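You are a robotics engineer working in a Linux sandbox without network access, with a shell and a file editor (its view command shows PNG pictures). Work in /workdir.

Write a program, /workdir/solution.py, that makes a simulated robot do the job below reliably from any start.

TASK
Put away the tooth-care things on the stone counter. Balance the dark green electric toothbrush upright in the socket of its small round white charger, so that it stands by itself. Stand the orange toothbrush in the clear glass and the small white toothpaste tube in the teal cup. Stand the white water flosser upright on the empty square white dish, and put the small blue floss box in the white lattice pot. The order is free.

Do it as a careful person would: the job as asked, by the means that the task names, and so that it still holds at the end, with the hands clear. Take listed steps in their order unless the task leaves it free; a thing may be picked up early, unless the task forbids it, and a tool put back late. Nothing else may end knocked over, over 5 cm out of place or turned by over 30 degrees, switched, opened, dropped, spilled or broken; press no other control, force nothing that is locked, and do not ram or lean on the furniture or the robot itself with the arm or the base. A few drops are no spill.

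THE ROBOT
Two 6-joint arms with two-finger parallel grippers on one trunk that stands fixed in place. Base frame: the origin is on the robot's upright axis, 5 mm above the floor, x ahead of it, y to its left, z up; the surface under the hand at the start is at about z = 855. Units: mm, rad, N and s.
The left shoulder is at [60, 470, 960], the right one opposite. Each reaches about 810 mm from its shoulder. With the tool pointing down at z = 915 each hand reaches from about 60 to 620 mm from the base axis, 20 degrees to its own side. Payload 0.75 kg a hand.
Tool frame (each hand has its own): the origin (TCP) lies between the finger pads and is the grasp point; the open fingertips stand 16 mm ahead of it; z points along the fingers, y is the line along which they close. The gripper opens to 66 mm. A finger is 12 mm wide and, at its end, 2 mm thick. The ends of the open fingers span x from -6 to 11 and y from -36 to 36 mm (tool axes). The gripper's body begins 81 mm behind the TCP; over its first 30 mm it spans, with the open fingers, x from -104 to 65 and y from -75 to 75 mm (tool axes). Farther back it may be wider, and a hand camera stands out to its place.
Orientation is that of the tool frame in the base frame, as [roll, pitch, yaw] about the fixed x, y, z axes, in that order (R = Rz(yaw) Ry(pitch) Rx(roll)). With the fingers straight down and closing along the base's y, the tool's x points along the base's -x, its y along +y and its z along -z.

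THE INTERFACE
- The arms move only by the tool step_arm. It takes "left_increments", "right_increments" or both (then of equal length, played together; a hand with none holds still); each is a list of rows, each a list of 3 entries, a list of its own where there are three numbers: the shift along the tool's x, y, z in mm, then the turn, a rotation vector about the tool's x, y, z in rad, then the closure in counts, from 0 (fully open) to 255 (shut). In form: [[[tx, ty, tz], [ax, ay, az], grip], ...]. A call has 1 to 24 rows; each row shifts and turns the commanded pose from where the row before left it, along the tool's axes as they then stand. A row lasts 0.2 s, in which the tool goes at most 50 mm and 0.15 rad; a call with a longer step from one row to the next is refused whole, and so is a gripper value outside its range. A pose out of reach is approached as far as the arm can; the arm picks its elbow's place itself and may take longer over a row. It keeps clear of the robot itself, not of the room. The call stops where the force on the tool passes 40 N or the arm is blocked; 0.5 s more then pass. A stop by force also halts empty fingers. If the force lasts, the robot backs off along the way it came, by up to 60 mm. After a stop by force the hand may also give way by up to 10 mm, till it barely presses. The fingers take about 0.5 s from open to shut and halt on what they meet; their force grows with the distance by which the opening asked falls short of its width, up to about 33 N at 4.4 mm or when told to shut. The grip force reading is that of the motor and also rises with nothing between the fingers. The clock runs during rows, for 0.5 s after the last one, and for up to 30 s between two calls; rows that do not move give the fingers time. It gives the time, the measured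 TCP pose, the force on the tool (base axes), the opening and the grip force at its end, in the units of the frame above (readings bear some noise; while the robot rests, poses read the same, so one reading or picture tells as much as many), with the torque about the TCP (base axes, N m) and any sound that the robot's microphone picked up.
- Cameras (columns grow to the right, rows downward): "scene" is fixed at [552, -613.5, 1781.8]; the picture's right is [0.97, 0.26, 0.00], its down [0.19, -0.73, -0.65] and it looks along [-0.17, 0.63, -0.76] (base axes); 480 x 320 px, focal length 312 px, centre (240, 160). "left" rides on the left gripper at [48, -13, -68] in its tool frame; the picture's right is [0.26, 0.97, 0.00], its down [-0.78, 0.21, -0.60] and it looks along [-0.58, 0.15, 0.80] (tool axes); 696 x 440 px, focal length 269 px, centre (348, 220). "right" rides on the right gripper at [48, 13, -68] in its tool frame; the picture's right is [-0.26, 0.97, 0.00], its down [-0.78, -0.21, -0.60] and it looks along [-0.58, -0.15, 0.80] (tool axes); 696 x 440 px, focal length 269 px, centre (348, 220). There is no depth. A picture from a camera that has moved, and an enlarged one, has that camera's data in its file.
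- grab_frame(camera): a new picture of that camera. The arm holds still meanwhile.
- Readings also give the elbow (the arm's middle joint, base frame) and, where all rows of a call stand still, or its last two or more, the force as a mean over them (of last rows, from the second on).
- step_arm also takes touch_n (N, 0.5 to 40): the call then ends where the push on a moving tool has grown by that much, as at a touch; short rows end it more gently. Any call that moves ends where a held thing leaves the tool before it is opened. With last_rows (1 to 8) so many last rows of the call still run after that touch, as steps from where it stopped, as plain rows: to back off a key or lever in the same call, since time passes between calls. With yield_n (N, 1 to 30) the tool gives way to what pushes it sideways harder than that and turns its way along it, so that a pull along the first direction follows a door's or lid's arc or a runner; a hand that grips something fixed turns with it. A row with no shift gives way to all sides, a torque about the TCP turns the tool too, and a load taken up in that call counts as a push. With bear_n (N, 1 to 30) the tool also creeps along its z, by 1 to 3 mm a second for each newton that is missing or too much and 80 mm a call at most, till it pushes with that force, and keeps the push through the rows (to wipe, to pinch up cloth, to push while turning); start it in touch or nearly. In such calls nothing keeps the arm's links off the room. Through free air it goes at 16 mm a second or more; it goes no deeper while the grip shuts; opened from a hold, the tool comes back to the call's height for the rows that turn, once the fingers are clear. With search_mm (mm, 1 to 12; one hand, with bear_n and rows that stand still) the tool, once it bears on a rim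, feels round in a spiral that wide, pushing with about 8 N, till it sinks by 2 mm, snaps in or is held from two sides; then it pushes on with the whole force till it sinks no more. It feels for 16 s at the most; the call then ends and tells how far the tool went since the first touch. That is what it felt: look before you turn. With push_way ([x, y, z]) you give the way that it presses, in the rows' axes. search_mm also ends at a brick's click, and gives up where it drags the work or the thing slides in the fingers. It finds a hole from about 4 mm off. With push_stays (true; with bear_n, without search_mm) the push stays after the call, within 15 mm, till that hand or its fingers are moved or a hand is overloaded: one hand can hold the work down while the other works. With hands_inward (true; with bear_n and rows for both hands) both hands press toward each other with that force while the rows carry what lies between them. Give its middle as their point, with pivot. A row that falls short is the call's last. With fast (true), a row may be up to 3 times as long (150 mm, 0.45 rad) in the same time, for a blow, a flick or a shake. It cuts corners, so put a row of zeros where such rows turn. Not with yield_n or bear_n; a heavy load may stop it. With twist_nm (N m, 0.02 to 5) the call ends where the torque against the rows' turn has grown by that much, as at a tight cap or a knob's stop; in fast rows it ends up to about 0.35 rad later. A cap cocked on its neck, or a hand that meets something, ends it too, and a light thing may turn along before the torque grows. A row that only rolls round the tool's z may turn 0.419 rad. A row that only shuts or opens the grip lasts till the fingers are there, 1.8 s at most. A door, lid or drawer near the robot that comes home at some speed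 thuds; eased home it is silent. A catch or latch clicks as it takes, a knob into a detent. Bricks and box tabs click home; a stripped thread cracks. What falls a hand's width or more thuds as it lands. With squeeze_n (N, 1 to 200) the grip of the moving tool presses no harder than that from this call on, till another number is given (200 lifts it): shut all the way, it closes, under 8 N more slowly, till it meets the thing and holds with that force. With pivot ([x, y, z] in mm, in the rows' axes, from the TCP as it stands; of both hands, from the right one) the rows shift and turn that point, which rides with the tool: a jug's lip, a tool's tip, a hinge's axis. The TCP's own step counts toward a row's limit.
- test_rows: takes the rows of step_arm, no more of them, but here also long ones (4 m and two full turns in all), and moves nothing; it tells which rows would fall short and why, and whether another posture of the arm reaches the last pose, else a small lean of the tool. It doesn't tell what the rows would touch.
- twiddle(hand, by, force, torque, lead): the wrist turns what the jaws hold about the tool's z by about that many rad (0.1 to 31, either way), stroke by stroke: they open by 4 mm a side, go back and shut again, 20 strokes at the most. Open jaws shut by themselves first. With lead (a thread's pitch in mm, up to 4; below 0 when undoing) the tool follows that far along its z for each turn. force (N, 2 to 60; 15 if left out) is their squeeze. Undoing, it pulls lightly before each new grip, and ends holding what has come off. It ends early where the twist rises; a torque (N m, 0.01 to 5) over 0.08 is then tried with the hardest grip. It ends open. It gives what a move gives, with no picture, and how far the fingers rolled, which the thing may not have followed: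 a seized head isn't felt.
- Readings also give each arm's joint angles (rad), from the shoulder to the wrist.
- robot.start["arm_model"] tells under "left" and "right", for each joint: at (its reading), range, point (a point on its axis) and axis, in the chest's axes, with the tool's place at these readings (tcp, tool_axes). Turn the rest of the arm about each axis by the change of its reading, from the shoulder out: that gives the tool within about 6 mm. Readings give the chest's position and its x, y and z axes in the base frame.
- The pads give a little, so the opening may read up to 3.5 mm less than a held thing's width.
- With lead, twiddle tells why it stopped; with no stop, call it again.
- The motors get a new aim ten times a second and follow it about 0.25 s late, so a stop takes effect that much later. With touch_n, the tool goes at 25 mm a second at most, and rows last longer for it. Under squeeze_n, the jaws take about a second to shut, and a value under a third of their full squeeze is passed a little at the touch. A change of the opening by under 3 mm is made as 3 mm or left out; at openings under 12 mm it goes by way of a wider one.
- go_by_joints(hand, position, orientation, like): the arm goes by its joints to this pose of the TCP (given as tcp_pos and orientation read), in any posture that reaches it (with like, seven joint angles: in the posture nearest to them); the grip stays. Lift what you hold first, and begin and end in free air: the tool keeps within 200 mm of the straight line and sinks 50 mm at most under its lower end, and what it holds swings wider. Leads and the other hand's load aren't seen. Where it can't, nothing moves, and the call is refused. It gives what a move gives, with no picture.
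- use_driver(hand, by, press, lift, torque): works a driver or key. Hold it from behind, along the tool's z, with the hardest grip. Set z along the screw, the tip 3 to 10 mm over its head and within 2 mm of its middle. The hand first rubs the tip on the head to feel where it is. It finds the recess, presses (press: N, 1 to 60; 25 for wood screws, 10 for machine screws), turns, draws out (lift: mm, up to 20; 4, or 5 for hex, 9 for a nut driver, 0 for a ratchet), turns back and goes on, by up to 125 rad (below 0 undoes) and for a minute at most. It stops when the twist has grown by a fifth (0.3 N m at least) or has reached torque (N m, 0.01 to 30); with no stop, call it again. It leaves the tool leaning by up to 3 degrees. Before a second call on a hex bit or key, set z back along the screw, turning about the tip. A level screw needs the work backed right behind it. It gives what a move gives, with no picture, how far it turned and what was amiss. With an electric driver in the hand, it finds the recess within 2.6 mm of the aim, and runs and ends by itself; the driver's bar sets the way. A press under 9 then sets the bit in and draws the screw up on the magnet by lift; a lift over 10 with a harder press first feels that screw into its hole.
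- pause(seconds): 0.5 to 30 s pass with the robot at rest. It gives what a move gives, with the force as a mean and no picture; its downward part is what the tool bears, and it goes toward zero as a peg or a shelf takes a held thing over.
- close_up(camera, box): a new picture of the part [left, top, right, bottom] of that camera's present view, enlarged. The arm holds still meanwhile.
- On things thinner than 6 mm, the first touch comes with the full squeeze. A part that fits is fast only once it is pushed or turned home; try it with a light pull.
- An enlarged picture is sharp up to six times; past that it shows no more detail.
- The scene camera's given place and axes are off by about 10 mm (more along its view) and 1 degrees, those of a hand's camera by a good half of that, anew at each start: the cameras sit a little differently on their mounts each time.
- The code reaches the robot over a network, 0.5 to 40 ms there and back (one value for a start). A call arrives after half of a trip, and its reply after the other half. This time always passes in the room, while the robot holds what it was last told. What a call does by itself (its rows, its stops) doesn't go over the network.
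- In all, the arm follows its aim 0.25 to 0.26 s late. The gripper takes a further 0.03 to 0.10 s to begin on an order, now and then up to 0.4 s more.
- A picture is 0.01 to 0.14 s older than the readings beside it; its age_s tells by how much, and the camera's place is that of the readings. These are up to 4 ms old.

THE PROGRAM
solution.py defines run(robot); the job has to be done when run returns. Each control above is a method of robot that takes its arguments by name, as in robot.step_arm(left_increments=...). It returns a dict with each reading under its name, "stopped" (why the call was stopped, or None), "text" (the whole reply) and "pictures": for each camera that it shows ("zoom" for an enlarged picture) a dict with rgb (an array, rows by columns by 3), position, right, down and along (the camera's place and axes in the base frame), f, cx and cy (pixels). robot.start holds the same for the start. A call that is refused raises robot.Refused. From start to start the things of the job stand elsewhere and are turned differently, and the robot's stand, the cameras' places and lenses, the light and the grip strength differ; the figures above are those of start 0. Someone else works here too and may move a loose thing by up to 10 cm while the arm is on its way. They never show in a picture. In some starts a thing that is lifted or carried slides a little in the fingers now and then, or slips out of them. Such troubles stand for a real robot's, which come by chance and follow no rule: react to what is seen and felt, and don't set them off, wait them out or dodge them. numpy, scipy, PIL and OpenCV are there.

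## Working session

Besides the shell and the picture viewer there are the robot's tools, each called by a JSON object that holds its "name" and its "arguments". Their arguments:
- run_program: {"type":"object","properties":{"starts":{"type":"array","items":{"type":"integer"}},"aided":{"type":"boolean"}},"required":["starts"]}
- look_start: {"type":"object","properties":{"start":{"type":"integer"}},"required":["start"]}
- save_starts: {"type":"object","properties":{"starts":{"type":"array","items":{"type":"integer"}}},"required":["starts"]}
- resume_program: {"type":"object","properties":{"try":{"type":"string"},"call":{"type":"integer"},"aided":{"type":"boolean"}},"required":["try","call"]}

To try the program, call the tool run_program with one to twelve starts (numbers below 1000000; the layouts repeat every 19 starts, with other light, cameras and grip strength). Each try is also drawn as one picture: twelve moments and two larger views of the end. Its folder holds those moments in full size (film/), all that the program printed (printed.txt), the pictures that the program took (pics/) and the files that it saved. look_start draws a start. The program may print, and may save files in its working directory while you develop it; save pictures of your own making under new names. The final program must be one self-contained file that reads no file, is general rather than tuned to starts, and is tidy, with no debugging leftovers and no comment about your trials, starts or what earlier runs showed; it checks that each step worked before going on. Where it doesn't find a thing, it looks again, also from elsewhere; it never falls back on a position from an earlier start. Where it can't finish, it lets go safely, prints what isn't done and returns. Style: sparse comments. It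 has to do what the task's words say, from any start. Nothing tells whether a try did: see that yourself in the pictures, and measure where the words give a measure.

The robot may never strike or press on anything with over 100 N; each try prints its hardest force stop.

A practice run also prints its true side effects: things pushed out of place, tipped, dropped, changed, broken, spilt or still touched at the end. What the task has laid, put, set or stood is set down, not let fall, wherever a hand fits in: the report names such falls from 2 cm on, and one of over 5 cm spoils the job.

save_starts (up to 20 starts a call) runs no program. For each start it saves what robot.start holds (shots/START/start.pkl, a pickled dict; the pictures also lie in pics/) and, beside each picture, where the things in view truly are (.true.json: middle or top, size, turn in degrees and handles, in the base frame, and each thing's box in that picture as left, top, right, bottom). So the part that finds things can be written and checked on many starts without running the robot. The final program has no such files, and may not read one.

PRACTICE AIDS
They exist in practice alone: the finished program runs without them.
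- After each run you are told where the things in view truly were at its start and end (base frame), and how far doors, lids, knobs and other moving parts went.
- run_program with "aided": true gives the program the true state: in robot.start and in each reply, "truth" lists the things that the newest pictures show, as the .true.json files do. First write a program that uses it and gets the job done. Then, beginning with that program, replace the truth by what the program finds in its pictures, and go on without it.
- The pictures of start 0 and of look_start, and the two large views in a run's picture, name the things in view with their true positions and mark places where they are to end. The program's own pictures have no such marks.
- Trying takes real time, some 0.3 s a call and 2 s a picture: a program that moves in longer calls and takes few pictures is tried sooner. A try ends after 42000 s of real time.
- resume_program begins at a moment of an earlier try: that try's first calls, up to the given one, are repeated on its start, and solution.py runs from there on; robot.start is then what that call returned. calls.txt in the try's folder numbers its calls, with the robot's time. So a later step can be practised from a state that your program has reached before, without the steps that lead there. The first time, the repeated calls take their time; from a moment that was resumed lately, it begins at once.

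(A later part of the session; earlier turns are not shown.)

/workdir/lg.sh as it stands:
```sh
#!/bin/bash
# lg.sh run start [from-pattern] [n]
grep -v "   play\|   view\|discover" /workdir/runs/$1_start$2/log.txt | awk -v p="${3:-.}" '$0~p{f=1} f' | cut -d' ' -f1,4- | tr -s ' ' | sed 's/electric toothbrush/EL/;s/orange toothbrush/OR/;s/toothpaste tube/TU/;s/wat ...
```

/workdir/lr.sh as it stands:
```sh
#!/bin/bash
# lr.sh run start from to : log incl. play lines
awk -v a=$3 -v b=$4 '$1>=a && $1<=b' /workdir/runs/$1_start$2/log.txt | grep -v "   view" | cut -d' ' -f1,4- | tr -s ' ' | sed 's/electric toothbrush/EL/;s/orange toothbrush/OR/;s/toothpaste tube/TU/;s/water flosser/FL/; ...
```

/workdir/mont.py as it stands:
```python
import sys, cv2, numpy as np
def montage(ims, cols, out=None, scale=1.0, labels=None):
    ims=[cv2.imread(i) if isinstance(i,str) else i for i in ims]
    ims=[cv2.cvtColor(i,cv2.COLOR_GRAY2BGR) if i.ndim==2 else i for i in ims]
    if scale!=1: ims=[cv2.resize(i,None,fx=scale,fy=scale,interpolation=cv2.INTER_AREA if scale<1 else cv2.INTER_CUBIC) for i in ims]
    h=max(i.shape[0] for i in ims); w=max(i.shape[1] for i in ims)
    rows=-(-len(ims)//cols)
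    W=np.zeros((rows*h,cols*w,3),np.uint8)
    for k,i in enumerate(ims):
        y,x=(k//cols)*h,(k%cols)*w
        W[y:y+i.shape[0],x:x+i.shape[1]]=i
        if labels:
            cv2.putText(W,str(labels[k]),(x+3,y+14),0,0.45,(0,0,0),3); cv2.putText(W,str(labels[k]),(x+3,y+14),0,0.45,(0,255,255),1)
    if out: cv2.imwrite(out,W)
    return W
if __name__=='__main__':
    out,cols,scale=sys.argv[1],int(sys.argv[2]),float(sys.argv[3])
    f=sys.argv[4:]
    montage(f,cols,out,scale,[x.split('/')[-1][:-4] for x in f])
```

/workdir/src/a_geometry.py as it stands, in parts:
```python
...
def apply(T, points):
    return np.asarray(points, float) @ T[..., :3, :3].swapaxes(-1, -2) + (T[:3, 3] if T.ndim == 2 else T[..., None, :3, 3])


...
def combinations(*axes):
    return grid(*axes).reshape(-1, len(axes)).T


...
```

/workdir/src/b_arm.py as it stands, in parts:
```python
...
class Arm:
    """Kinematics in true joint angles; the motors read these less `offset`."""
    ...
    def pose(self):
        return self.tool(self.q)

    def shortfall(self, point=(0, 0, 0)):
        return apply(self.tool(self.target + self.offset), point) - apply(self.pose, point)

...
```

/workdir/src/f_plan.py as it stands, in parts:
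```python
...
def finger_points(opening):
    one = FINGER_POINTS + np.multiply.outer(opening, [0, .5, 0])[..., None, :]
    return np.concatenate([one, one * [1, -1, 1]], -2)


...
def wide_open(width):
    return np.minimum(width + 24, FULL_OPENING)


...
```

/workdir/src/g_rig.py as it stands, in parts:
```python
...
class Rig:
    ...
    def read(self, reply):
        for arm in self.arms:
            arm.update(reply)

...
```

{"name": "run_program", "arguments": {"starts": [39,43,47,50], "aided": true}}

```text
start 39: the program ran to its end; ended at 1020 s after 826 calls; force stops 0; side effects: flosser tipped; flosser was dropped, not set down; picture: runs/018_start39/film.png
truly, at the start (base frame, mm): electric toothbrush middle [577.0, 20.0, 973.0], turned 94.0 degrees; toothbrush charger top [691.0, 99.0, 874.0], turned -86.0 degrees; toothbrush middle [479.0, 15.0, 866.0], turned 94.0 degrees; tooth glass middle [590.0, 115.0, 912.0], turned -171.0 degrees; toothpaste tube middle [384.0, 257.0, 905.0], turned -1.0 degrees; rinsing cup middle [568.0, 222.0, 912.0], turned 1.0 degrees; water flosser middle [442.0, -206.0, 979.0], turned 61.0 degrees; tablet dish middle [580.0, -138.0, 866.0], turned -179.0 degrees; dental floss box middle [480.0, 359.0, 868.0], turned 153.0 degrees; lattice pot middle [579.0, 348.0, 902.0], turned 22.0 degrees; brush head middle [587.0, 21.0, 1075.0], turned to -40.0 degrees (shut -40.0, open 40.0); blue dental floss lid middle [481.0, 359.0, 878.0], turned to -0.0 degrees (shut 0.0, open 120.0)
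truly, at the end (base frame, mm): electric toothbrush middle [689.0, -34.0, 881.0], turned -138.0 degrees; toothbrush charger top [691.0, 99.0, 874.0], turned -86.0 degrees; toothbrush middle [479.0, 15.0, 866.0], turned 94.0 degrees; tooth glass middle [590.0, 115.0, 912.0], turned -171.0 degrees; toothpaste tube middle [578.0, 222.0, 909.0], turned 3.0 degrees; rinsing cup middle [568.0, 222.0, 912.0], turned 1.0 degrees; tablet dish middle [580.0, -138.0, 866.0], turned -179.0 degrees; dental floss box middle [585.0, 332.0, 891.0], turned -177.0 degrees; lattice pot middle [585.0, 345.0, 902.0], turned 23.0 degrees; polishing cloth middle [493.0, 585.0, 867.0], its own corners [[622.0, 542.0, 865.0], [620.0, 546.0, 870.0], [382.0, 514.0, 870.0], [384.0, 509.0, 865.0]], 52% lying open; blue dental floss lid middle [585.0, 342.0, 893.0], turned to 0.0 degrees (shut 0.0, open 120.0)
truly, parts that move: brush head turns from -40 (shut) to 40 (open) degrees: -40 at the start, -40 to -38.5 on the way, -38.5 at the end; blue dental floss lid turns from 0 (shut) to 120 (open) degrees: -0 at the start, -0 to -0 on the way, 0 at the end; water flosser button slides from 0 (shut) to 3 (open) mm: -0 at the start, -0 to -0 on the way, -0 at the end; electric toothbrush button slides from 0 (shut) to 2 (open) mm: -0 at the start, -0 to -0 on the way, -0 at the end; pill crusher lever turns from 0 (shut) to 80 (open) degrees: 0 at the start, 0 to 0 on the way, 0 at the end; facial steamer switch turns from -8 (shut) to 8 (open) degrees: -8 at the start, -8 to -8 on the way, -8 at the end; basin cupboard right door turns from 0 (shut) to 95 (open) degrees: 13.9 at the start, 13.9 to 13.9 on the way, 13.9 at the end; dental top drawer slides from 0 (shut) to 380 (open) mm: 0 at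 the start, 0 to 0 on the way, 0 at the end
electric toothbrush: toppled on purpose
toothpaste tube: toppled on purpose
floss box: toppled on purpose
water flosser: toppled on purpose
toothpaste tube: the fingers missed it
Not done: the electric toothbrush is not seen in the charger.
Not done: the orange toothbrush is not seen in the glass.
Not done: the water flosser is not seen in the dish.

start 43: the program ran to its end; ended at 167 s after 134 calls; force stops 0; side effects: sonic brush on the floor; sonic brush was dropped, not set down; picture: runs/018_start43/film.png
truly, at the start (base frame, mm): electric toothbrush middle [513.0, -149.0, 975.0], turned 88.0 degrees; toothbrush charger top [635.0, -82.0, 876.0], turned -92.0 degrees; toothbrush middle [416.0, -144.0, 869.0], turned 88.0 degrees; tooth glass middle [550.0, -69.0, 914.0], turned -5.0 degrees; toothpaste tube middle [450.0, 151.0, 907.0], turned -108.0 degrees; rinsing cup middle [527.0, 60.0, 914.0], turned 106.0 degrees; water flosser middle [344.0, -329.0, 981.0], turned 25.0 degrees; tablet dish middle [502.0, -293.0, 868.0], turned -165.0 degrees; dental floss box middle [371.0, 294.0, 870.0], turned -146.0 degrees; lattice pot middle [540.0, 236.0, 904.0], turned -90.0 degrees; blue dental floss lid middle [371.0, 294.0, 884.0], turned to 10.5 degrees (shut 0.0, open 120.0); brush head middle [523.0, -149.0, 1077.0], turned to -40.0 degrees (shut -40.0, open 40.0); make-up brush middle [578.0, -601.0, 879.0], turned 90.0 degrees
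truly, at the end (base frame, mm): toothbrush charger top [635.0, -82.0, 876.0], turned -92.0 degrees; toothbrush middle [416.0, -144.0, 869.0], turned 88.0 degrees; tooth glass middle [550.0, -69.0, 914.0], turned -5.0 degrees; toothpaste tube middle [450.0, 151.0, 907.0], turned -108.0 degrees; rinsing cup middle [527.0, 60.0, 914.0], turned 106.0 degrees; water flosser middle [357.0, -430.0, 981.0], turned 90.0 degrees; tablet dish middle [502.0, -293.0, 868.0], turned -165.0 degrees; lattice pot middle [540.0, 236.0, 904.0], turned -90.0 degrees; blue dental floss lid middle [371.0, 294.0, 884.0], turned to 10.5 degrees (shut 0.0, open 120.0); polishing cloth middle [489.0, 421.0, 869.0], its own corners [[613.0, 366.0, 867.0], [612.0, 370.0, 873.0], [372.0, 362.0, 873.0], [372.0, 357.0, 867.0]], 52% lying open
truly, parts that move: blue dental floss lid turns from 0 (shut) to 120 (open) degrees: 10.5 at the start, 10.5 to 10.5 on the way, 10.5 at the end; brush head turns from -40 (shut) to 40 (open) degrees: -40 at the start, -40 to -35.9 on the way, -35.9 at the end; water flosser button slides from 0 (shut) to 3 (open) mm: -0 at the start, -0 to -0 on the way, -0 at the end; electric toothbrush button slides from 0 (shut) to 2 (open) mm: -0 at the start, -0 to -0 on the way, -0 at the end; pill crusher lever turns from 0 (shut) to 80 (open) degrees: 0 at the start, 0 to 0 on the way, 0 at the end; counter stop valve turns from 0 (shut) to 90 (open) degrees: 90 at the start, 90 to 90 on the way, 90 at the end; facial steamer switch turns from -8 (shut) to 8 (open) degrees: -8 at the start, -8 to -8 on the way, -8 at the end
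electric toothbrush: toppled on purpose
Stopped: stopped in row 11 (right hand): the held thing left the tool; the commanded pose is now the measured one
Not done: the electric toothbrush is not seen in the charger.
Not done: the toothpaste tube is not seen in the teal cup.
Not done: the floss box is not seen in the lattice pot.
Not done: the orange toothbrush is not seen in the glass.
Not done: the water flosser is not seen in the dish.

start 47: the program ran to its end; ended at 1780 s after 1526 calls; force stops 0; side effects: tooth glass was pushed out of place; picture: runs/018_start47/film.png
truly, at the start (base frame, mm): electric toothbrush middle [471.0, -121.0, 963.0], turned 84.0 degrees; toothbrush charger top [598.0, -63.0, 864.0], turned -96.0 degrees; toothbrush middle [375.0, -109.0, 857.0], turned 84.0 degrees; tooth glass middle [470.0, -39.0, 902.0], turned 102.0 degrees; toothpaste tube middle [414.0, 68.0, 895.0], turned 18.0 degrees; rinsing cup middle [523.0, 103.0, 902.0], turned 10.0 degrees; water flosser middle [440.0, -409.0, 969.0], turned -17.0 degrees; tablet dish middle [455.0, -216.0, 856.0], turned 89.0 degrees; dental floss box middle [386.0, 159.0, 858.0], turned 154.0 degrees; lattice pot middle [535.0, 306.0, 892.0], turned 66.0 degrees; blue dental floss lid middle [386.0, 159.0, 867.0], turned to -0.0 degrees (shut 0.0, open 120.0); make-up brush middle [503.0, -577.0, 867.0], turned 86.0 degrees; wax disc middle [564.0, -657.0, 862.0], turned 84.0 degrees; wax disc middle [569.0, -609.0, 862.0], turned 84.0 degrees; nail gel brush middle [508.0, -843.0, 857.0], turned 88.0 degrees; toothbrush charger middle [598.0, -63.0, 866.0], turned -96.0 degrees
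truly, at the end (base frame, mm): electric toothbrush middle [598.0, -64.0, 975.0], turned 61.0 degrees; toothbrush charger top [598.0, -64.0, 864.0], turned -96.0 degrees; toothbrush middle [375.0, -109.0, 857.0], turned 84.0 degrees; tooth glass middle [501.0, 1.0, 902.0], turned 46.0 degrees; toothpaste tube middle [370.0, 143.0, 859.0], turned 0.0 degrees; rinsing cup middle [523.0, 103.0, 902.0], turned 10.0 degrees; water flosser middle [453.0, -222.0, 973.0], turned -90.0 degrees; tablet dish middle [453.0, -223.0, 856.0], turned 88.0 degrees; dental floss box middle [537.0, 305.0, 866.0], turned -106.0 degrees; lattice pot middle [540.0, 307.0, 892.0], turned 65.0 degrees; water flosser button middle [464.0, -222.0, 981.0], slid to -0.0 (shut 0.0, open 3.0); make-up brush middle [503.0, -577.0, 867.0], turned 86.0 degrees; polishing cloth middle [488.0, 449.0, 857.0], its own corners [[608.0, 385.0, 855.0], [607.0, 389.0, 861.0], [367.0, 399.0, 861.0], [368.0, 394.0, 855.0]], 52% lying open; counter stop valve middle [486.0, 728.0, 952.0], turned to 90.0 degrees (shut 0.0, open 90.0); gold ring middle [565.0, -487.0, 858.0], turned 84.0 degrees; trinket dish middle [596.0, -435.0, 858.0], turned 84.0 degrees
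truly, parts that move: blue dental floss lid turns from 0 (shut) to 120 (open) degrees: -0 at the start, -0 to 0.1 on the way, -0 at the end; brush head turns from -40 (shut) to 40 (open) degrees: -40 at the start, -40 to 39.9 on the way, 34.4 at the end; water flosser button slides from 0 (shut) to 3 (open) mm: -0 at the start, -0 to -0 on the way, -0 at the end; pill crusher lever turns from 0 (shut) to 80 (open) degrees: 0 at the start, 0 to 0 on the way, 0 at the end; ultrasonic cleaner lid turns from 0 (shut) to 100 (open) degrees: -0 at the start, -0 to -0 on the way, -0 at the end; counter stop valve turns from 0 (shut) to 90 (open) degrees: 90 at the start, 90 to 90 on the way, 90 at the end; electric toothbrush button slides from 0 (shut) to 2 (open) mm: -0 at the start, -0 to -0 on the way, -0 at the end; dental top drawer slides from 0 (shut) to 380 (open) mm: 0 at the start, 0 to 0 on the way, 0 at the end
electric toothbrush: toppled on purpose
toothpaste tube: toppled on purpose
floss box: toppled on purpose
floss box: the lattice pot is not where it was
water flosser: toppled on purpose
toothpaste tube: the fingers missed it
toothpaste tube: stopped in row 7 (left hand): the held thing left the tool; the commanded pose is now the measured one
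Not done: the toothpaste tube is not seen in the teal cup.
Not done: the orange toothbrush is not seen in the glass.

start 50: the program ran to its end; ended at 1018 s after 1152 calls; force stops 0; side effects: flosser tipped; picture: runs/018_start50/film.png
truly, at the start (base frame, mm): electric toothbrush middle [571.0, -188.0, 978.0], turned 93.0 degrees; toothbrush charger top [686.0, -111.0, 879.0], turned -86.0 degrees; toothbrush middle [473.0, -192.0, 872.0], turned 93.0 degrees; tooth glass middle [547.0, -111.0, 918.0], turned 180.0 degrees; toothpaste tube middle [479.0, -43.0, 911.0], turned -81.0 degrees; rinsing cup middle [561.0, 27.0, 918.0], turned 86.0 degrees; water flosser middle [547.0, -532.0, 985.0], turned -118.0 degrees; tablet dish middle [575.0, -303.0, 871.0], turned 83.0 degrees; dental floss box middle [476.0, 237.0, 874.0], turned -104.0 degrees; lattice pot middle [577.0, 228.0, 908.0], turned 56.0 degrees; counter stop valve middle [450.0, 653.0, 967.0], turned to 90.0 degrees (shut 0.0, open 90.0); brush head middle [581.0, -187.0, 1080.0], turned to -40.0 degrees (shut -40.0, open 40.0); polishing cloth middle [496.0, 378.0, 873.0], its own corners [[625.0, 334.0, 871.0], [623.0, 338.0, 876.0], [385.0, 309.0, 876.0], [386.0, 304.0, 871.0]], 52% lying open; blue dental floss lid middle [475.0, 238.0, 884.0], turned to -0.0 degrees (shut 0.0, open 120.0)
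truly, at the end (base frame, mm): electric toothbrush middle [686.0, -110.0, 990.0], turned 160.0 degrees; toothbrush charger top [686.0, -110.0, 879.0], turned -86.0 degrees; toothbrush middle [473.0, -192.0, 872.0], turned 93.0 degrees; tooth glass middle [547.0, -111.0, 918.0], turned 180.0 degrees; toothpaste tube middle [449.0, -26.0, 875.0], turned -60.0 degrees; rinsing cup middle [561.0, 27.0, 918.0], turned 86.0 degrees; water flosser middle [638.0, -419.0, 902.0], turned -64.0 degrees; tablet dish middle [575.0, -310.0, 871.0], turned 81.0 degrees; dental floss box middle [580.0, 222.0, 896.0], turned 44.0 degrees; lattice pot middle [572.0, 232.0, 908.0], turned 55.0 degrees; counter stop valve middle [450.0, 653.0, 967.0], turned to 90.0 degrees (shut 0.0, open 90.0); polishing cloth middle [496.0, 378.0, 873.0], its own corners [[625.0, 334.0, 871.0], [623.0, 338.0, 876.0], [385.0, 309.0, 876.0], [386.0, 304.0, 871.0]], 52% lying open; water flosser button middle [652.0, -420.0, 901.0], slid to -0.0 (shut 0.0, open 3.0); blue dental floss lid middle [573.0, 229.0, 896.0], turned to 0.0 degrees (shut 0.0, open 120.0)
truly, parts that move: counter stop valve turns from 0 (shut) to 90 (open) degrees: 90 at the start, 90 to 90 on the way, 90 at the end; brush head turns from -40 (shut) to 40 (open) degrees: -40 at the start, -40 to 40 on the way, 40 at the end; blue dental floss lid turns from 0 (shut) to 120 (open) degrees: -0 at the start, -0 to 0.1 on the way, 0 at the end; electric toothbrush button slides from 0 (shut) to 2 (open) mm: -0 at the start, -0 to -0 on the way, -0 at the end; pill crusher lever turns from 0 (shut) to 80 (open) degrees: 0 at the start, 0 to 0 on the way, 0 at the end; water flosser button slides from 0 (shut) to 3 (open) mm: -0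 at the start, -0 to -0 on the way, -0 at the end; facial steamer switch turns from -8 (shut) to 8 (open) degrees: -8 at the start, -8 to -8 on the way, -8 at the end
electric toothbrush: out of reach
toothpaste tube: toppled on purpose
floss box: toppled on purpose
water flosser: toppled on purpose
Not done: the toothpaste tube is not seen in the teal cup.
Not done: the orange toothbrush is not seen in the glass.
Not done: the water flosser is not seen in the dish.
```

```bash
cd /workdir && W=190 ./lr.sh 018 43 84 134 | cut -c1-190 | tail -32
```

```text
90 held #3 EL [556.3 -166.6 999.4] moved [-9.9 20.3 -32.7] 17.9° lean 26.1 foot 31.7 0.39 0.95 | true [3.3 -1.6 26.4] 21 862.00
90 miss [-113.4 -57. 25.3]
94 held #4 EL [549.2 -156.4 978. ] moved [-7. 10.2 -21.4] 5.5° lean 23.7 foot 8.9 0.65 1.26 | true [-3.8 8.6 5. ] 21 862.00
94 miss [-97.3 48.3 14.4]
95 play r 6 [575. -185. 1067.] err [1.8 -0.9 -0.8] lead [-1.6 -19.9 3.1] q [24 76 63 88 156 -71] w 6.90
96 play r 12 [582. -194. 1134.] err [-0.3 0.4 3.9] lead [1.3 -50.3 -1.8] q [33 39 102 55 107 -53] w 6.60
97 play r 14 [345. -470. 1179.] err [-0.1 0.1 -0.4] lead [-4.6 -23.2 -0.9] q [0 -40 161 -2 159 4] w 6.80
98 play l 13 [343. 470. 1182.] err [-0.6 -0.2 1.1] lead [-3.8 -22.7 4. ] q [1 -40 159 -1 159 5] w 2.00
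111 play l 4 [319. 450. 1200.] err [-0.7 0.3 0. ] lead [-1.1 -19.4 1.3] q [13 -54 166 -7 152 16] w 2.00
111 play r 17 [318. -91. 1196.] err [-1.8 -0.6 -3.6] lead [0.6 9.4 -45.7] q [116 33 72 -48 185 102] w 6.50
114 play l 10 [321. 270. 1201.] err [1.5 -0.2 0.7] lead [6.1 -5.4 -6.5] q [88 -25 143 -38 162 85] w 2.00
114 play r 10 [321. -269. 1200.] err [0.5 1. -0.5] lead [1.2 -32. 6.2] q [88 -25 145 -38 162 84] w 6.60
117 play l 10 [321. 89. 1199.] err [0.7 -1. -0.6] lead [2. -2.2 -18.7] q [117 35 68 -47 185 102] w 2.00
117 play r 10 [320. -450. 1200.] err [-0.3 0. 0.1] lead [-1.7 -21.9 4.3] q [12 -54 167 -7 153 16] w 6.50
120 play l 17 [344. 470. 1181.] err [0.1 -0. 0.1] lead [-1.7 -22. -1. ] q [1 -40 159 -1 159 5] w 2.00
120 play r 4 [345. -470. 1179.] err [-0.2 -0.2 0.1] lead [-4. -1.1 -11.5] q [0 -40 160 -2 160 5] w 6.50
120 in #5 EL [546.9 -158.9 978.4] moved [-2.3 -2.5 0.4] 1.4° lean 24.1 foot 9.5 -0.06 1.84 [-116.9 -64.5 -1.5] | true [206.9 311.1 -115.6] 10 981.00
120 in #6 EL [659.3 -51. 984.2] moved [110. 105.4 6.2] 24.5° lean 0.5 foot 11.3 -0.12 4.35 [26.8 27.8 -0.5] | true [319.3 419. -109.8] 10 981.00
121 play l 5 [401. 492. 1230.] err [1.1 2. -0. ] lead [5.9 -0.7 -14.3] q [-8 -25 133 3 156 -3] w 2.00
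121 play r 16 [399. -149. 1228.] err [-0.6 0.7 -2.4] lead [1.3 -3.1 -20.2] q [92 43 43 -43 194 74] w 6.40
124 play l 9 [401. 320. 1230.] err [1.1 -0.5 -0.1] lead [3.8 -4.5 -9.4] q [55 -11 118 -25 163 52] w 2.00
124 play r 10 [399. -320. 1228.] err [-0.5 0.2 -2.3] lead [-3.3 -27.3 -8.2] q [55 -12 121 -27 162 52] w 6.40
127 play l 10 [399. 151. 1231.] err [-1.3 0.8 0.8] lead [-0. 7.8 -29.1] q [92 42 43 -42 193 75] w 2.00
127 play r 9 [400. -493. 1229.] err [-0.1 -2.7 -1.3] lead [5.8 -26.5 -2.1] q [-9 -25 134 2 157 -3] w 6.40
130 play l 16 [343. 469. 1181.] err [-0.5 -0.5 0.2] lead [-7.8 -22.7 1. ] q [2 -40 159 -2 159 6] w 2.00
130 play r 5 [344. -470. 1178.] err [-1. 0.1 -0.8] lead [-1. -19.6 -5.2] q [1 -40 161 -2 159 5] w 6.40
130 in #7 EL [549. -159.6 978.1] moved [-0.3 -3.2 0.1] 4.1° lean 19.8 foot 7.1 -0.11 1.07 [-107.6 -67.2 -3.9] | true [209. 312.4 -114.9] 9 980.00
130 in #8 EL [606.6 -97.1 984.2] moved [57.3 59.3 6.2] 24.8° lean 1.5 foot 11.1 -0.08 4.46 [-24.4 -16.8 -0.5] | true [266.6 374.9 -108.8] 9 980.00
131 play l 8 [280. 400. 1170.] err [0.4 -0.2 -0.2] lead [-1.3 -19.9 1. ] q [52 -64 183 -24 151 52] w 2.00
131 play r 19 [282. -38. 1167.] err [1.7 1.8 -2.6] lead [5.4 -17.5 0.8] q [129 46 62 -51 188 113] w 6.40
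134 TEXT stopped in row 11 (right hand): the held thing left the tool; the commanded pose is now the measured one ["left joints allow a turn about the tool's z of: [4.014, -1.92]", "right jo
134 end 439 MB cpu 103.85
```

View /workdir/runs/018_start43/film.png

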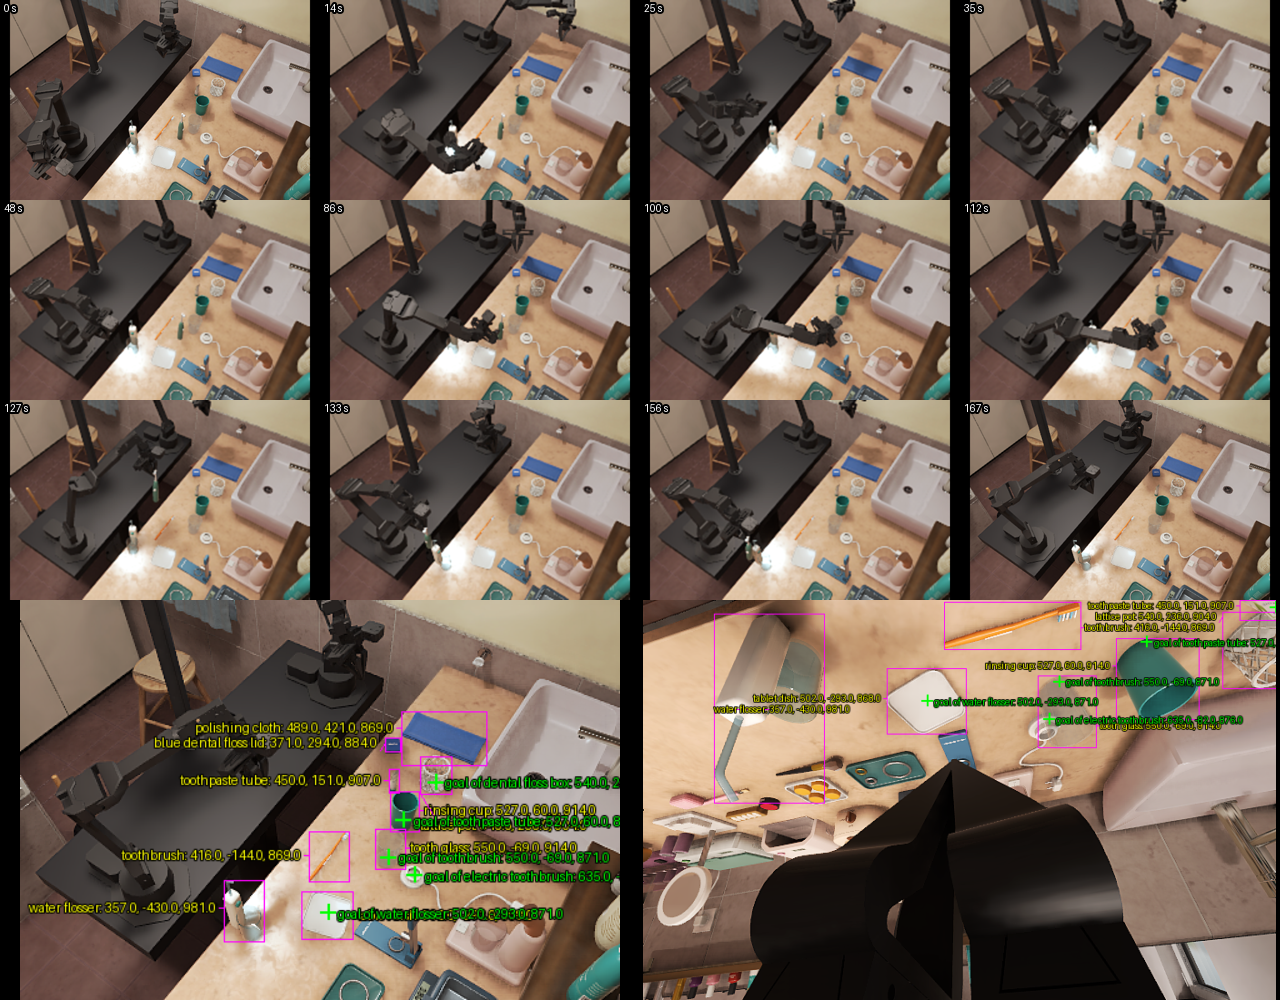

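```bash
cd /workdir && for s in 39 47 50; do echo == $s; W=175 ./lg.sh 018 $s "TOPPLED\|SETBACK" 400 >/dev/null; grep -v "   play\|   view\|discover" runs/018_start$s/log.txt | grep "TOPPLED\|SETBACK\|find.*\(electric\|tube\|floss\)\|recount\|plan\|gripped" | cut -d' ' -f1,4- | tr -s ' ' | sed 's/electric toothbrush/EL/;s/orange toothbrush/OR/;s/toothpaste tube/TU/;s/water flosser/FL/;s/floss box/BOX/;s/\[ /[/g;s/moved \[[^]]*\] [0-9.]*° //' | cut -c1-130; done
```

```text
== 39
51 plan EL 13.62 13.62
82 gripped 25.50 26.00
88 TOPPLED EL
88 SETBACK EL toppled on purpose
115 find #6 EL [692.1 -37.5 880.6] lean 87.8 foot 1.8 0.82 0.84 | true [3.1 -3.5 -0.4] 88 855.00
115 recount []
115 plan EL None None
144 gripped 7.30 7
149 TOPPLED TU
149 SETBACK TU toppled on purpose
175 find #10 TU [419.6 224.2 868.2] lean 95.3 foot -0.2 0.91 0.70 | true [6.6 -1.8 -0.8] 96 852.00
175 recount []
175 plan EL None None
175 plan TU None None
204 gripped 47.60 47.69
210 TOPPLED BOX
210 SETBACK BOX toppled on purpose
236 find #14 BOX [473.2 341.3 870.5] lean 0.0 foot 0.5 0.86 0.87 | true [8.2 0.3 1.5] 0 862.00
236 recount []
236 plan EL None None
236 plan TU None None
255 plan EL None None
255 plan TU None None
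284 gripped 47.60 47.69
323 plan EL None None
323 plan TU None None
342 find #21 EL [693.1 -37.5 880.4] lean 88.0 foot 2.1 0.80 0.84 | true [4.1 -3.5 -0.6] 88 855.00
344 plan EL None None
344 plan TU None None
375 gripped 33.60 33.00
380 TOPPLED FL
380 SETBACK FL toppled on purpose
407 find #27 FL [581.6 -63.2 892.6] lean 90.4 foot 5.5 0.21 0.76 | true [385.6 5.8 802.6] 90 46.00
417 find #31 FL [579.1 -73.6 898.3] lean 89.3 foot 7.8 0.21 0.76 | true [383.1 -4.6 808.3] 90 46.00
427 find #35 FL [551.9 -60.1 894.7] lean 89.9 foot 7.1 0.28 0.76 | true [355.9 8.9 804.7] 90 46.00
427 recount ['FL']
427 plan EL None None
427 plan TU None None
462 gripped 22.00 22.10
505 plan EL None None
505 plan TU None None
534 gripped 23.40 24.10
562 plan EL None None
562 plan TU None None
592 gripped 30.40 24.10
593 SETBACK TU the fingers missed it
619 find #56 FL [554.8 -88.8 898.6] lean 89.9 foot 11.7 0.22 0.76 | true [358.8 -19.8 808.6] 90 46.00
629 find #58 FL [578.1 -72.1 899.1] lean 88.5 foot 7.4 0.21 0.76 | true [382.1 -3.1 809.1] 90 46.00
639 find #60 FL [551.3 -59.3 894.8] lean 90.0 foot 7.3 0.28 0.76 | true [355.3 9.7 804.8] 90 46.00
639 recount ['FL']
639 plan EL None None
639 plan TU None None
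668 gripped 22.80 24.10
711 plan EL None None
711 plan TU 3.43 3.43
741 gripped 6.30 7
780 plan EL None None
806 find #78 FL [581.9 -63.2 892.6] lean 90.3 foot 5.1 0.20 0.76 | true [385.9 5.8 802.6] 90 46.00
816 find #80 FL [579.3 -75.5 897.7] lean 90.2 foot 8.7 0.21 0.76 | true [383.3 -6.5 807.7] 90 46.00
826 find #82 FL [551.8 -59.2 894.2] lean 90.3 foot 6.8 0.27 0.76 | true [355.8 9.8 804.2] 90 46.00
826 recount ['FL']
826 plan EL None None
== 47
65 find #1 BOX [386.2 154.4 862.1] lean 0.0 foot 0.5 0.67 0.82 | true [0.2 -4.6 4.1] 0 852.00
77 gripped 25.20 26.00
82 TOPPLED EL
82 SETBACK EL toppled on purpose
106 find #10 EL [757.4 -233.7 867.4] lean 89.8 foot 0.1 0.07 0.80 | true [352.4 232.3 -330.6] 69 1140.00
106 find #14 FL [734.8 -177.6 882.1] lean 87.6 foot -2.9 0.22 0.62 | true [274.8 226.4 -86.9] 0 852.00
116 find #20 EL [606. -538.8 877.6] lean 90.4 foot 11.3 0.15 0.80 | true [202. -75.8 -323.4] 68 1141.00
116 find #24 FL [465.1 -298.1 879.2] lean 89.8 foot -3.3 0.16 0.62 | true [5.1 105.9 -89.8] 0 852.00
126 find #28 EL [518. -553.3 864.5] lean 87.6 foot -6.9 0.18 0.80 | true [114. -88.3 -334.5] 68 1139.00
126 find #32 FL [465.5 -298.9 880.2] lean 90.0 foot -2.5 0.13 0.62 | true [5.5 105.1 -88.8] 0 852.00
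126 recount ['EL', 'FL']
126 plan TU 3.54 3.54
142 find #33 BOX [386. 154. 861.8] lean 0.0 foot 0.2 0.60 0.82 | true [0. -5. 3.8] 0 852.00
153 gripped 7.80 7
158 TOPPLED TU
158 SETBACK TU toppled on purpose
182 find #46 EL [411.9 -306.9 867.4] lean 90.8 foot 1.1 0.17 0.80 | true [44.9 141.1 -235.6] 9 991.00
182 find #48 FL [461.9 -375.6 888.6] lean 88.8 foot 8.2 0.21 0.62 | true [13.9 -112.6 7.6] 89 845.00
182 find #50 TU [434. 97.8 860.6] lean 95.4 foot -0.0 0.89 0.74 | true [-1. -7.2 1.6] 96 842.00
192 find #54 EL [411.7 -306.4 867.2] lean 90.2 foot 0.7 0.17 0.80 | true [46.7 154.6 -235.8] 1 991.00
192 find #56 FL [461.1 -272.7 881.7] lean 87.6 foot -1.1 0.24 0.62 | true [13.1 -9.7 0.7] 89 845.00
202 find #59 EL [417.3 -338.9 866.2] lean 89.3 foot -2.0 0.13 0.80 | true [50.3 125.1 -236.8] 1 992.00
202 find #61 FL [447.2 -271.6 880. ] lean 88.7 foot -0.8 0.35 0.62 | true [-0.8 -8.6 -1. ] 89 845.00
202 recount ['EL']
202 plan TU None None
219 plan TU None None
247 gripped 43.80 43.34
253 TOPPLED BOX
253 SETBACK BOX toppled on purpose
277 find #72 EL [500.6 -95.4 876.7] lean 90.4 foot 10.4 0.24 0.80 | true [135.6 366.6 -226.3] 3 991.00
287 find #76 EL [501.6 -98.3 869.1] lean 92.2 foot 3.1 0.24 0.80 | true [139.6 363.7 -231.9] 4 990.00
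297 find #80 EL [403.8 29.8 863.9] lean 91.9 foot -2.2 0.29 0.80 | true [39.8 493.8 -239.1] 4 991.00
297 recount ['EL']
297 plan TU None None
314 plan TU None None
342 gripped 43.90 43.34
386 SETBACK BOX the lattice pot is not where it was
457 find #115 EL [519. -91.5 877.1] lean 91.3 foot 11.0 0.20 0.80 | true [156. 370.5 -223.9] 7 988.00
457 find #116 BOX [379.8 164.4 861.4] lean 0.0 foot -0.2 0.84 0.82 | true [-3.2 -6.6 -1.6] 180 856.00
457 find #119 FL [453.6 -278.5 881. ] lean 91.0 foot -0.0 0.22 0.62 | true [5.6 -15.5 -0. ] 89 845.00
467 find #122 EL [517. -93.2 870.1] lean 93.1 foot 4.3 0.22 0.80 | true [156. 367.8 -232.9] 7 991.00
477 find #126 EL [416.6 -116.8 867.2] lean 92.4 foot 1.2 0.14 0.80 | true [53.6 347.2 -235.8] 7 991.00
477 recount ['EL']
477 plan TU None None
496 plan TU None None
525 gripped 43.80 43.34
706 plan TU None None
706 plan FL 3.27 3.27
722 find #169 FL [443.6 -277.8 883.1] lean 89.9 foot 2.8 0.50 0.62 | true [-5.4 -14.8 2.1] 89 845.00
723 plan TU None None
740 plan TU None None
772 gripped 31.00 30.10
777 TOPPLED FL
777 SETBACK FL toppled on purpose
801 find #177 EL [419.8 -73.5 870. ] lean 89.0 foot 1.3 0.89 0.80 | true [-4.2 -4.5 4. ] 91 844.00
801 find #181 FL [454.9 -317.4 884.9] lean 86.9 foot -0.3 0.77 0.62 | true [-7.1 -6.4 1.9] 87 839.00
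821 recount []
850 gripped 26.60 24.49
923 plan TU None None
953 gripped 29.50 30.10
1025 plan TU None None
1055 gripped 20.80 21.90
1088 plan TU None None
1123 gripped 47.80 23.89
1124 SETBACK TU the fingers missed it
1168 recount []
1168 plan TU None None
1195 gripped 23.20 23.89
1201 SETBACK TU stopped in row 7 (left hand): the held thing left the tool; the commanded pose is now the measured one
1229 find #246 TU [349.6 140. 860.3] lean 95.6 foot -0.3 0.90 0.74 | true [-0.4 -6. 1.3] 96 842.00
1249 recount []
1249 plan TU None None
1277 gripped 23.90 23.89
1306 plan TU None None
1338 gripped 25.60 23.89
1368 plan TU None None
1397 gripped 23.90 23.89
1425 plan TU None None
1452 gripped 23.90 23.89
1526 recount []
== 50
67 find #1 BOX [475.1 244.4 877.3] lean 0.0 foot 0.4 0.71 0.84 | true [-0.9 7.4 3.3] 0 867.00
78 gripped 25.50 26.00
82 SETBACK EL out of reach
131 find #10 EL [489.2 -393.1 976.7] lean 0.0 foot 0.3 0.81 0.82 | true [6.2 5.9 -2.3] 0 867.00
131 recount []
160 gripped 24.80 26.00
265 plan TU 11.48 11.48
282 find #25 BOX [477.5 245.7 877.3] lean 0.0 foot 0.4 0.68 0.84 | true [1.5 8.7 3.3] 0 867.00
294 gripped 6.50 7
299 TOPPLED TU
299 SETBACK TU toppled on purpose
324 find #31 TU [454.9 -74.5 875.4] lean 95.8 foot 0.2 0.83 0.74 | true [3.9 4.5 0.4] 96 858.00
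324 recount []
324 plan TU None None
354 gripped 21.80 22.11
386 plan TU None None
421 gripped 24.80 24.12
470 plan TU None None
505 gripped 24.80 24.12
555 plan TU None None
592 gripped 24.40 24.12
679 plan TU None None
713 gripped 24.40 24.12
763 plan TU None None
796 gripped 24.60 24.12
842 plan TU None None
876 gripped 24.10 24.12
965 gripped 47.90 46.81
971 TOPPLED BOX
971 SETBACK BOX toppled on purpose
996 find #114 BOX [466.7 273.6 877.7] lean 0.0 foot 0.7 0.85 0.84 | true [-1.3 5.6 3.7] 0 868.00
996 recount []
1025 gripped 47.70 46.81
1120 gripped 33.40 33.00
1126 TOPPLED FL
1126 SETBACK FL toppled on purpose
1152 find #128 FL [646.8 -413.2 903.5] lean 88.5 foot 7.6 0.61 0.67 | true [8.8 5.8 1.5] 85 855.00
1152 recount []
1152 plan FL None Noneawk: warning: escape sequence `\|' treated as plain `|'
awk: warning: escape sequence `\|' treated as plain `|'
awk: warning: escape sequence `\|' treated as plain `|'
```

```bash
cd /workdir && W=150 ./lr.sh 018 47 342 388 | grep -v " miss " | sed 's/ lead .* w / w /' | cut -c1-140; echo; W=150 ./lr.sh 018 47 545 706 | grep "miss" | tr '\n' ' '
```

```text
342 play l 2 [374. 151. 872.] err [0. 0.3 -0.5] w 43.90
342 gripped 43.90 43.34
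343 play l 5 [374. 151. 897.] err [0. -0. 0.4] w 43.90
350 held #91 BOX [383.4 165.1 886.1] moved [0.3 0.8 -0. ] 0.9° lean 0.2 foot 24.5 0.71 1.07 | true [0.4 -5.9 -1.9] 180 882.00
350 refit #92 lattice pot [536.1 296.9 893.6] moved [0.3 0.3 -0.4] 0.0° lean 0.0 foot -0.3 0.51 2.12 | true [1.1 -9.1 1.6] 0 852.00
364 find #93 teal cup [521.3 94.5 902.6] moved [-0.2 -0.1 0.2] 0.0° lean 0.0 foot 0.9 0.66 0.86 | true [-1.7 -8.5 0.6] 0 852.00
364 refit #94 lattice pot [535.7 296.6 894. ] moved [-0.3 -0.3 0.4] 0.0° lean 0.0 foot 0.1 0.49 2.13 | true [0.7 -9.4 2. ] 0 852.00
364 find #95 lattice pot [535.7 296.5 894. ] moved [-0. -0.1 0. ] 0.0° lean 0.0 foot 0.1 0.49 0.87 | true [0.7 -9.5 2. ] 0 852.00
364 find #96 glass [482.4 -30.6 904. ] moved [-0.3 -0.4 0.2] 0.0° lean 0.0 foot 0.7 0.39 0.47 | true [-3.6 -8.6 2. ] 0 852.00
364 review []
365 play l 5 [404. 174. 919.] err [-0.2 -0.1 -0.7] w 43.90
372 held #97 BOX [410.4 187.5 906.4] moved [1.3 0.2 1.8] 4.2° lean 16.0 foot 39.5 0.73 1.33 | true [1.4 -6.5 -0.6] 168 894.00
372 refit #98 lattice pot [535.4 296.5 893.9] moved [-0.3 -0.1 -0.1] 0.0° lean 0.0 foot 0.0 0.33 1.36 | true [0.4 -9.5 1.9] 0 852.00
386 find #99 teal cup [521.7 94.9 902.3] moved [-0.2 -0.2 0.1] 0.0° lean 0.0 foot 0.6 0.65 0.86 | true [-1.3 -8.1 0.3] 0 852.00
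386 refit #100 lattice pot [535.6 296.9 893.8] moved [-0.1 0.3 -0.1] 0.0° lean 0.0 foot -0.0 0.32 1.36 | true [0.6 -9.1 1.8] 0 852.00
386 find #101 lattice pot [535.6 296.9 893.8] moved [-0.1 0.3 -0.1] 0.0° lean 0.0 foot -0.0 0.32 0.87 | true [0.6 -9.1 1.8] 0 852.00
386 review []
386 SETBACK BOX the lattice pot is not where it was

546 miss [-156.2 -128.7 -48.3] 567 miss [-129.5 -114.1 -23. ] 588 miss [-82.4 -71.5 60.6] 609 miss [-1.9 -0.1 46.6] 631 miss [0.3 0.5 50.9] 652 miss [-4. 1.8 49.4] 673 miss [1.5 -0.1 45. ] 697 miss [-1.6 0. 14. ] 
```

```bash
cd /workdir && W=150 ./lr.sh 018 50 415 470 | sed 's/ lead .* w / w /' | cut -c1-140; echo;  W=150 ./lr.sh 018 47 1115 1124 | sed 's/ lead .* w / w /' | cut -c1-140; W=150 ./lr.sh 018 47 1190 1201 | sed 's/ lead .* w / w /' | cut -c1-140
```

```text
415 refit #40 TU [455.4 -28.2 875.5] moved [0.2 -0.2 0.2] 1.2° lean 95.6 foot 0.2 0.84 2.53 | true [3.4 4.8 0.5] 96 858.00
416 play r 7 [446. -33. 887.] err [0.5 0.4 3.5] w 48.60
417 play r 1 [447. -33. 887.] err [1.1 0.7 3.6] w 48.60
418 play r 1 [447. -32. 887.] err [1.2 1. 3.4] w 48.40
419 play r 1 [447. -32. 887.] err [1.3 1. 3.5] w 48.40
420 play r 1 [447. -32. 887.] err [1.3 0.9 3.5] w 48.40
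421 play r 2 [442. -27. 886.] err [-3.5 6.2 3. ] w 24.80
421 gripped 24.80 24.12
422 play r 6 [440. -28. 909.] err [-2.2 -1.3 -1.9] w 23.80
426 held #41 TU [452.1 -27.1 899.5] moved [-1.1 2.4 0.9] 2.7° lean 95.6 foot 24.2 0.56 2.10 | true [5.1 1.9 0.5] 96 882.00
426 miss [36.8 23.4 35.9]
427 play r 5 [439. -30. 901.] err [-0.5 -1.5 -7. ] w 23.80
431 held #42 TU [451.8 -27.9 890.2] moved [0.2 1.6 -2.5] 5.1° lean 99.7 foot 13.8 0.65 2.14 | true [4.8 4.1 -0.8] 97 871.00
431 miss [0.3 -1.7 17.8]
432 play r 6 [440. -30. 905.] err [0.3 -1. -5.8] w 23.80
433 play r 1 [439. -30. 909.] err [-0.1 -0.2 -2. ] w 23.80
434 play r 1 [439. -29. 911.] err [-0.4 0.2 0.3] w 23.80
438 held #43 TU [451.1 -26.6 900.5] moved [-0.5 1.1 0.5] 6.8° lean 96.2 foot 25.5 0.74 2.09 | true [4.1 4.4 -0.5] 94 883.00
438 miss [0. -0.3 25.5]
439 play r 8 [440. -33. 910.] err [-0.8 -0.7 -0.2] w 23.80
443 held #44 TU [450.5 -28.7 899.8] moved [-0.8 -0. 0.3] 6.9° lean 95.2 foot 24.3 0.76 2.11 | true [4.5 5.3 -0.2] 95 882.00
443 miss [-1.4 -0.8 24.1]
444 play r 5 [442. -34. 909.] err [-0.2 -0.7 -1.1] w 23.80
448 held #45 TU [452.1 -29. 899.5] moved [0.1 -0.3 1. ] 2.9° lean 96.2 foot 24.5 0.75 2.11 | true [4.1 5. 0.5] 96 882.00
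448 miss [-0.1 -0.8 24.6]
449 play r 6 [442. -33. 893.] err [-0.3 0.1 -3.3] w 23.80
450 play r 1 [442. -34. 893.] err [0.3 -0.7 -3.3] w 23.80
451 play r 1 [442. -34. 896.] err [0.3 -0.4 -0.3] w 23.80
455 held #46 TU [452.1 -28.3 887.1] moved [-0.2 0.1 -0. ] 3.5° lean 95.1 foot 11.5 0.79 2.06 | true [4.1 4.7 1.1] 96 870.00
455 miss [0. -0. 11.4]
456 play r 13 [443. -34. 885.] err [0.8 0.2 3.1] w 23.80
457 play r 1 [443. -34. 885.] err [1.1 0.5 3.2] w 23.80
461 held #47 TU [453. -27.1 876.2] moved [-0.1 0.4 -0.4] 1.3° lean 96.6 foot 1.4 0.80 2.05 | true [4. 4.9 0.2] 97 860.00
461 miss [0.9 1. 1.5]
462 play r 1 [444. -33. 886.] err [0.6 0.5 0.2] w 23.80
463 play r 2 [440. -30. 887.] err [-3.1 4.1 1.2] w 48.30
464 play r 12 [419. -51. 932.] err [-0. -0.2 -0.9] w 48.80
468 refit #48 TU [453. -25.8 875.3] moved [-0.1 1.4 -0.9] 3.5° lean 95.8 foot 0.1 0.87 2.76 | true [4. 5.2 0.3] 96 858.00
470 play r 24 [344. -474. 1177.] err [-0.9 0.1 -2.4] w 48.80
470 plan TU None None

1117 refit #225 TU [373.9 109.2 860.7] moved [0.3 -0.2 0. ] 0.6° lean 95.4 foot -0.0 0.91 2.69 | true [-1.1 -7.8 1.7] 96 842.00
1118 play l 7 [378. 121. 870.] err [-0.8 1.9 1. ] w 47.90
1119 play l 1 [378. 121. 870.] err [-0.5 1.7 1. ] w 48.40
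1120 play l 1 [379. 120. 870.] err [-0.3 1.6 1.1] w 48.60
1121 play l 1 [379. 120. 870.] err [-0.1 1. 1.3] w 49.10
1122 play l 1 [379. 120. 870.] err [0. 0.9 1.2] w 49.20
1123 play l 2 [379. 120. 870.] err [-0.4 0.9 1. ] w 47.80
1123 gripped 47.80 23.89
1124 play l 2 [379. 120. 870.] err [-0.4 0.9 1. ] w 47.80
1124 SETBACK TU the fingers missed it
1193 refit #239 TU [373.7 109.8 860.5] moved [-0.1 -0.2 -0. ] 1.3° lean 95.6 foot -0.1 0.90 2.60 | true [-1.3 -7.2 1.5] 96 842.00
1194 play l 7 [378. 115. 874.] err [0.1 0.4 -0. ] w 46.20
1195 play l 2 [377. 114. 873.] err [-0.6 -0.4 -0.3] w 23.20
1195 gripped 23.20 23.89
1196 play l 5 [376. 115. 898.] err [-0.9 0.4 -0.6] w 23.20
1200 held #240 TU [372.2 111.6 884.8] moved [-0.6 1.4 -0.1] 2.4° lean 96.0 foot 24.4 0.87 1.93 | true [-0.8 -5.4 0.8] 96 867.00
1200 miss [-19.9 -34. 36.2]
1201 TEXT stopped in row 7 (left hand): the held thing left the tool; the commanded pose is now the measured one ["left joints allow a turn 
1201 SETBACK TU stopped in row 7 (left hand): the held thing left the tool; the commanded pose is now the measured one
```

```bash
cd /workdir && python3 mont.py v/a.png 2 1 runs/018_start47/fits/{092,098,099,096,097}_*.png runs/018_start50/fits/041*; cat > dev/t40.py <<'EOF'
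exec(open('/workdir/dev/off.py').read())
for d in sorted(glob.glob('runs/01[78]_*')):
    f=glob.glob(d+'/dumps/*held*')
    if not f: continue
    log=open(d+'/log.txt').read().split('\n'); ff={(int(l.split()[0]),l.split()[1]):np.array(l.split()[5:],float).reshape(4,6) for l in open(d+'/ff.txt')}
    for l in log:
        if ' gripped ' not in l: continue
        n=int(l.split()[0])-1; g=min(f,key=lambda x:abs(int(os.path.basename(x)[:4])-n)); D=pickle.load(open(g,'rb')); start=pickle.load(open(d+'/replies.pkl','rb'))
        for i,name in enumerate(('left','right')):
            if (n,name) not in ff: continue
            a=Arm(name,start); a.errors=D['arms'][i][0]; a.target,_,a.motors,_=ff[n,name]; w=wide_open(float(l.split()[-1]))
            low=apply(a.pose,finger_points(w))[:,2].min()-D['z']
            if low<8: print(d[5:],n,'model %4.1f'%low,'big %4.1f'%(apply(a.pose,combinations((-6,11),(-w/2-3,w/2+3),[16]).T)[:,2].min()-D['z']),'err',-a.shortfall().round(1),'up in tool',a.pose[2,:3],l.split()[-2:])
EOF
python3 dev/t40.py | sort -k4 -n
```

```text
018_start47 1054 model  0.7 big -0.2 err [ 0.5 -0.  -0.4] up in tool [ 0.04  0.23 -0.97] ['20.80', '21.90']
017_start48 78 model  0.9 big  0.4 err [ 1.2 -0.9  0.1] up in tool [ 0.01  0.16 -0.99] ['7.70', '7.00']
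018_start47 1194 model  0.9 big -0.8 err [ 0.1  0.4 -0. ] up in tool [-0.71 -0.09 -0.7 ] ['23.20', '23.89']
018_start47 341 model  0.9 big -0.2 err [-0.5  0.1 -0.2] up in tool [-0.58 -0.   -0.82] ['43.90', '43.34']
017_start66 136 model  1.1 big  0.1 err [-0.2  0.8  0.2] up in tool [ 0.14 -0.02 -0.99] ['5.30', '7.00']
018_start47 849 model  1.2 big -0.2 err [-0.9 -0.4  0.1] up in tool [-0.54  0.13 -0.83] ['26.60', '24.49']
018_start39 283 model  1.4 big  0.7 err [-0.1 -0.   0.2] up in tool [-0.34  0.   -0.94] ['47.60', '47.69']
018_start47 246 model  1.5 big -1.4 err [ 0.  -0.4  0.7] up in tool [ 0.42 -0.   -0.91] ['43.80', '43.34']
018_start50 964 model  1.5 big  0.5 err [ 0.4  0.3 -0.1] up in tool [-0.5   0.   -0.87] ['47.90', '46.81']
018_start50 1024 model  1.6 big -1.9 err [ 0.2  0.9 -0. ] up in tool [ 0.5   0.   -0.87] ['47.70', '46.81']
018_start39 203 model  1.7 big -1.2 err [-0.4 -0.5  0.8] up in tool [ 0.42  0.   -0.91] ['47.60', '47.69']
018_start47 524 model  1.7 big -1.8 err [0.1 0.  0.6] up in tool [ 0.5  -0.01 -0.87] ['43.80', '43.34']
018_start47 1451 model  1.8 big -1.7 err [0.1 0.2 0.8] up in tool [ 0.48 -0.04 -0.88] ['23.90', '23.89']
017_start48 136 model  2.0 big -1.7 err [0.4 0.9 1.1] up in tool [ 0.53  0.02 -0.85] ['5.10', '7.00']
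018_start39 591 model  2.0 big -1.5 err [0.3 0.5 1.3] up in tool [ 0.49  0.02 -0.87] ['30.40', '24.10']
018_start47 1122 model  2.0 big -1.6 err [0.  0.9 1.2] up in tool [ 0.49 -0.06 -0.87] ['47.80', '23.89']
017_start58 77 model  2.2 big -1.1 err [0.2 0.1 1. ] up in tool [ 0.39  0.2  -0.9 ] ['5.10', '7.00']
017_start62 77 model  2.2 big  0.9 err [0.6 0.4 0.5] up in tool [ 0.13  0.12 -0.98] ['5.10', '7.00']
017_start66 76 model  2.2 big  2.2 err [-0.4 -0.1 -1.3] up in tool [-0.   -0.01 -1.  ] ['7.60', '7.00']
018_start47 1396 model  2.2 big -1.3 err [ 0.5 -0.5  1.1] up in tool [ 0.48 -0.04 -0.88] ['23.90', '23.89']
018_start39 461 model  2.3 big -0.5 err [ 0.9 -0.2  1.3] up in tool [ 0.35 -0.11 -0.93] ['22.00', '22.10']
018_start47 1337 model  2.4 big -1.1 err [1.1 0.3 1. ] up in tool [ 0.48 -0.02 -0.87] ['25.60', '23.89']
018_start39 667 model  2.9 big  1.4 err [-0.1 -0.1  0.9] up in tool [-0.71 -0.03 -0.71] ['22.80', '24.10']
018_start47 1276 model  2.9 big -0.7 err [-0.2  0.7  0.8] up in tool [ 0.49 -0.07 -0.87] ['23.90', '23.89']
018_start39 533 model  3.0 big -0.5 err [ 0.1 -0.7  1.2] up in tool [ 0.49  0.01 -0.87] ['23.40', '24.10']
018_start50 712 model  3.4 big -0.2 err [0.3 1.4 2.2] up in tool [ 0.5   0.04 -0.86] ['24.40', '24.12']
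018_start50 795 model  3.5 big -0.3 err [0.8 0.5 2.2] up in tool [ 0.51 -0.08 -0.86] ['24.60', '24.12']
018_start50 875 model  3.5 big -0.2 err [0.1 1.7 2.4] up in tool [ 0.5   0.06 -0.86] ['24.10', '24.12']
018_start50 504 model  3.7 big  0.0 err [0.2 1.  1.6] up in tool [ 0.5   0.06 -0.86] ['24.80', '24.12']
018_start50 353 model  3.9 big -0.6 err [0.8 0.9 0.8] up in tool [ 0.61  0.06 -0.79] ['21.80', '22.11']
018_start50 420 model  4.1 big  0.3 err [1.4 0.9 3.5] up in tool [ 0.51  0.06 -0.86] ['24.80', '24.12']
018_start50 591 model  4.2 big  0.4 err [0.2 1.1 1.7] up in tool [ 0.51  0.07 -0.86] ['24.40', '24.12']
```

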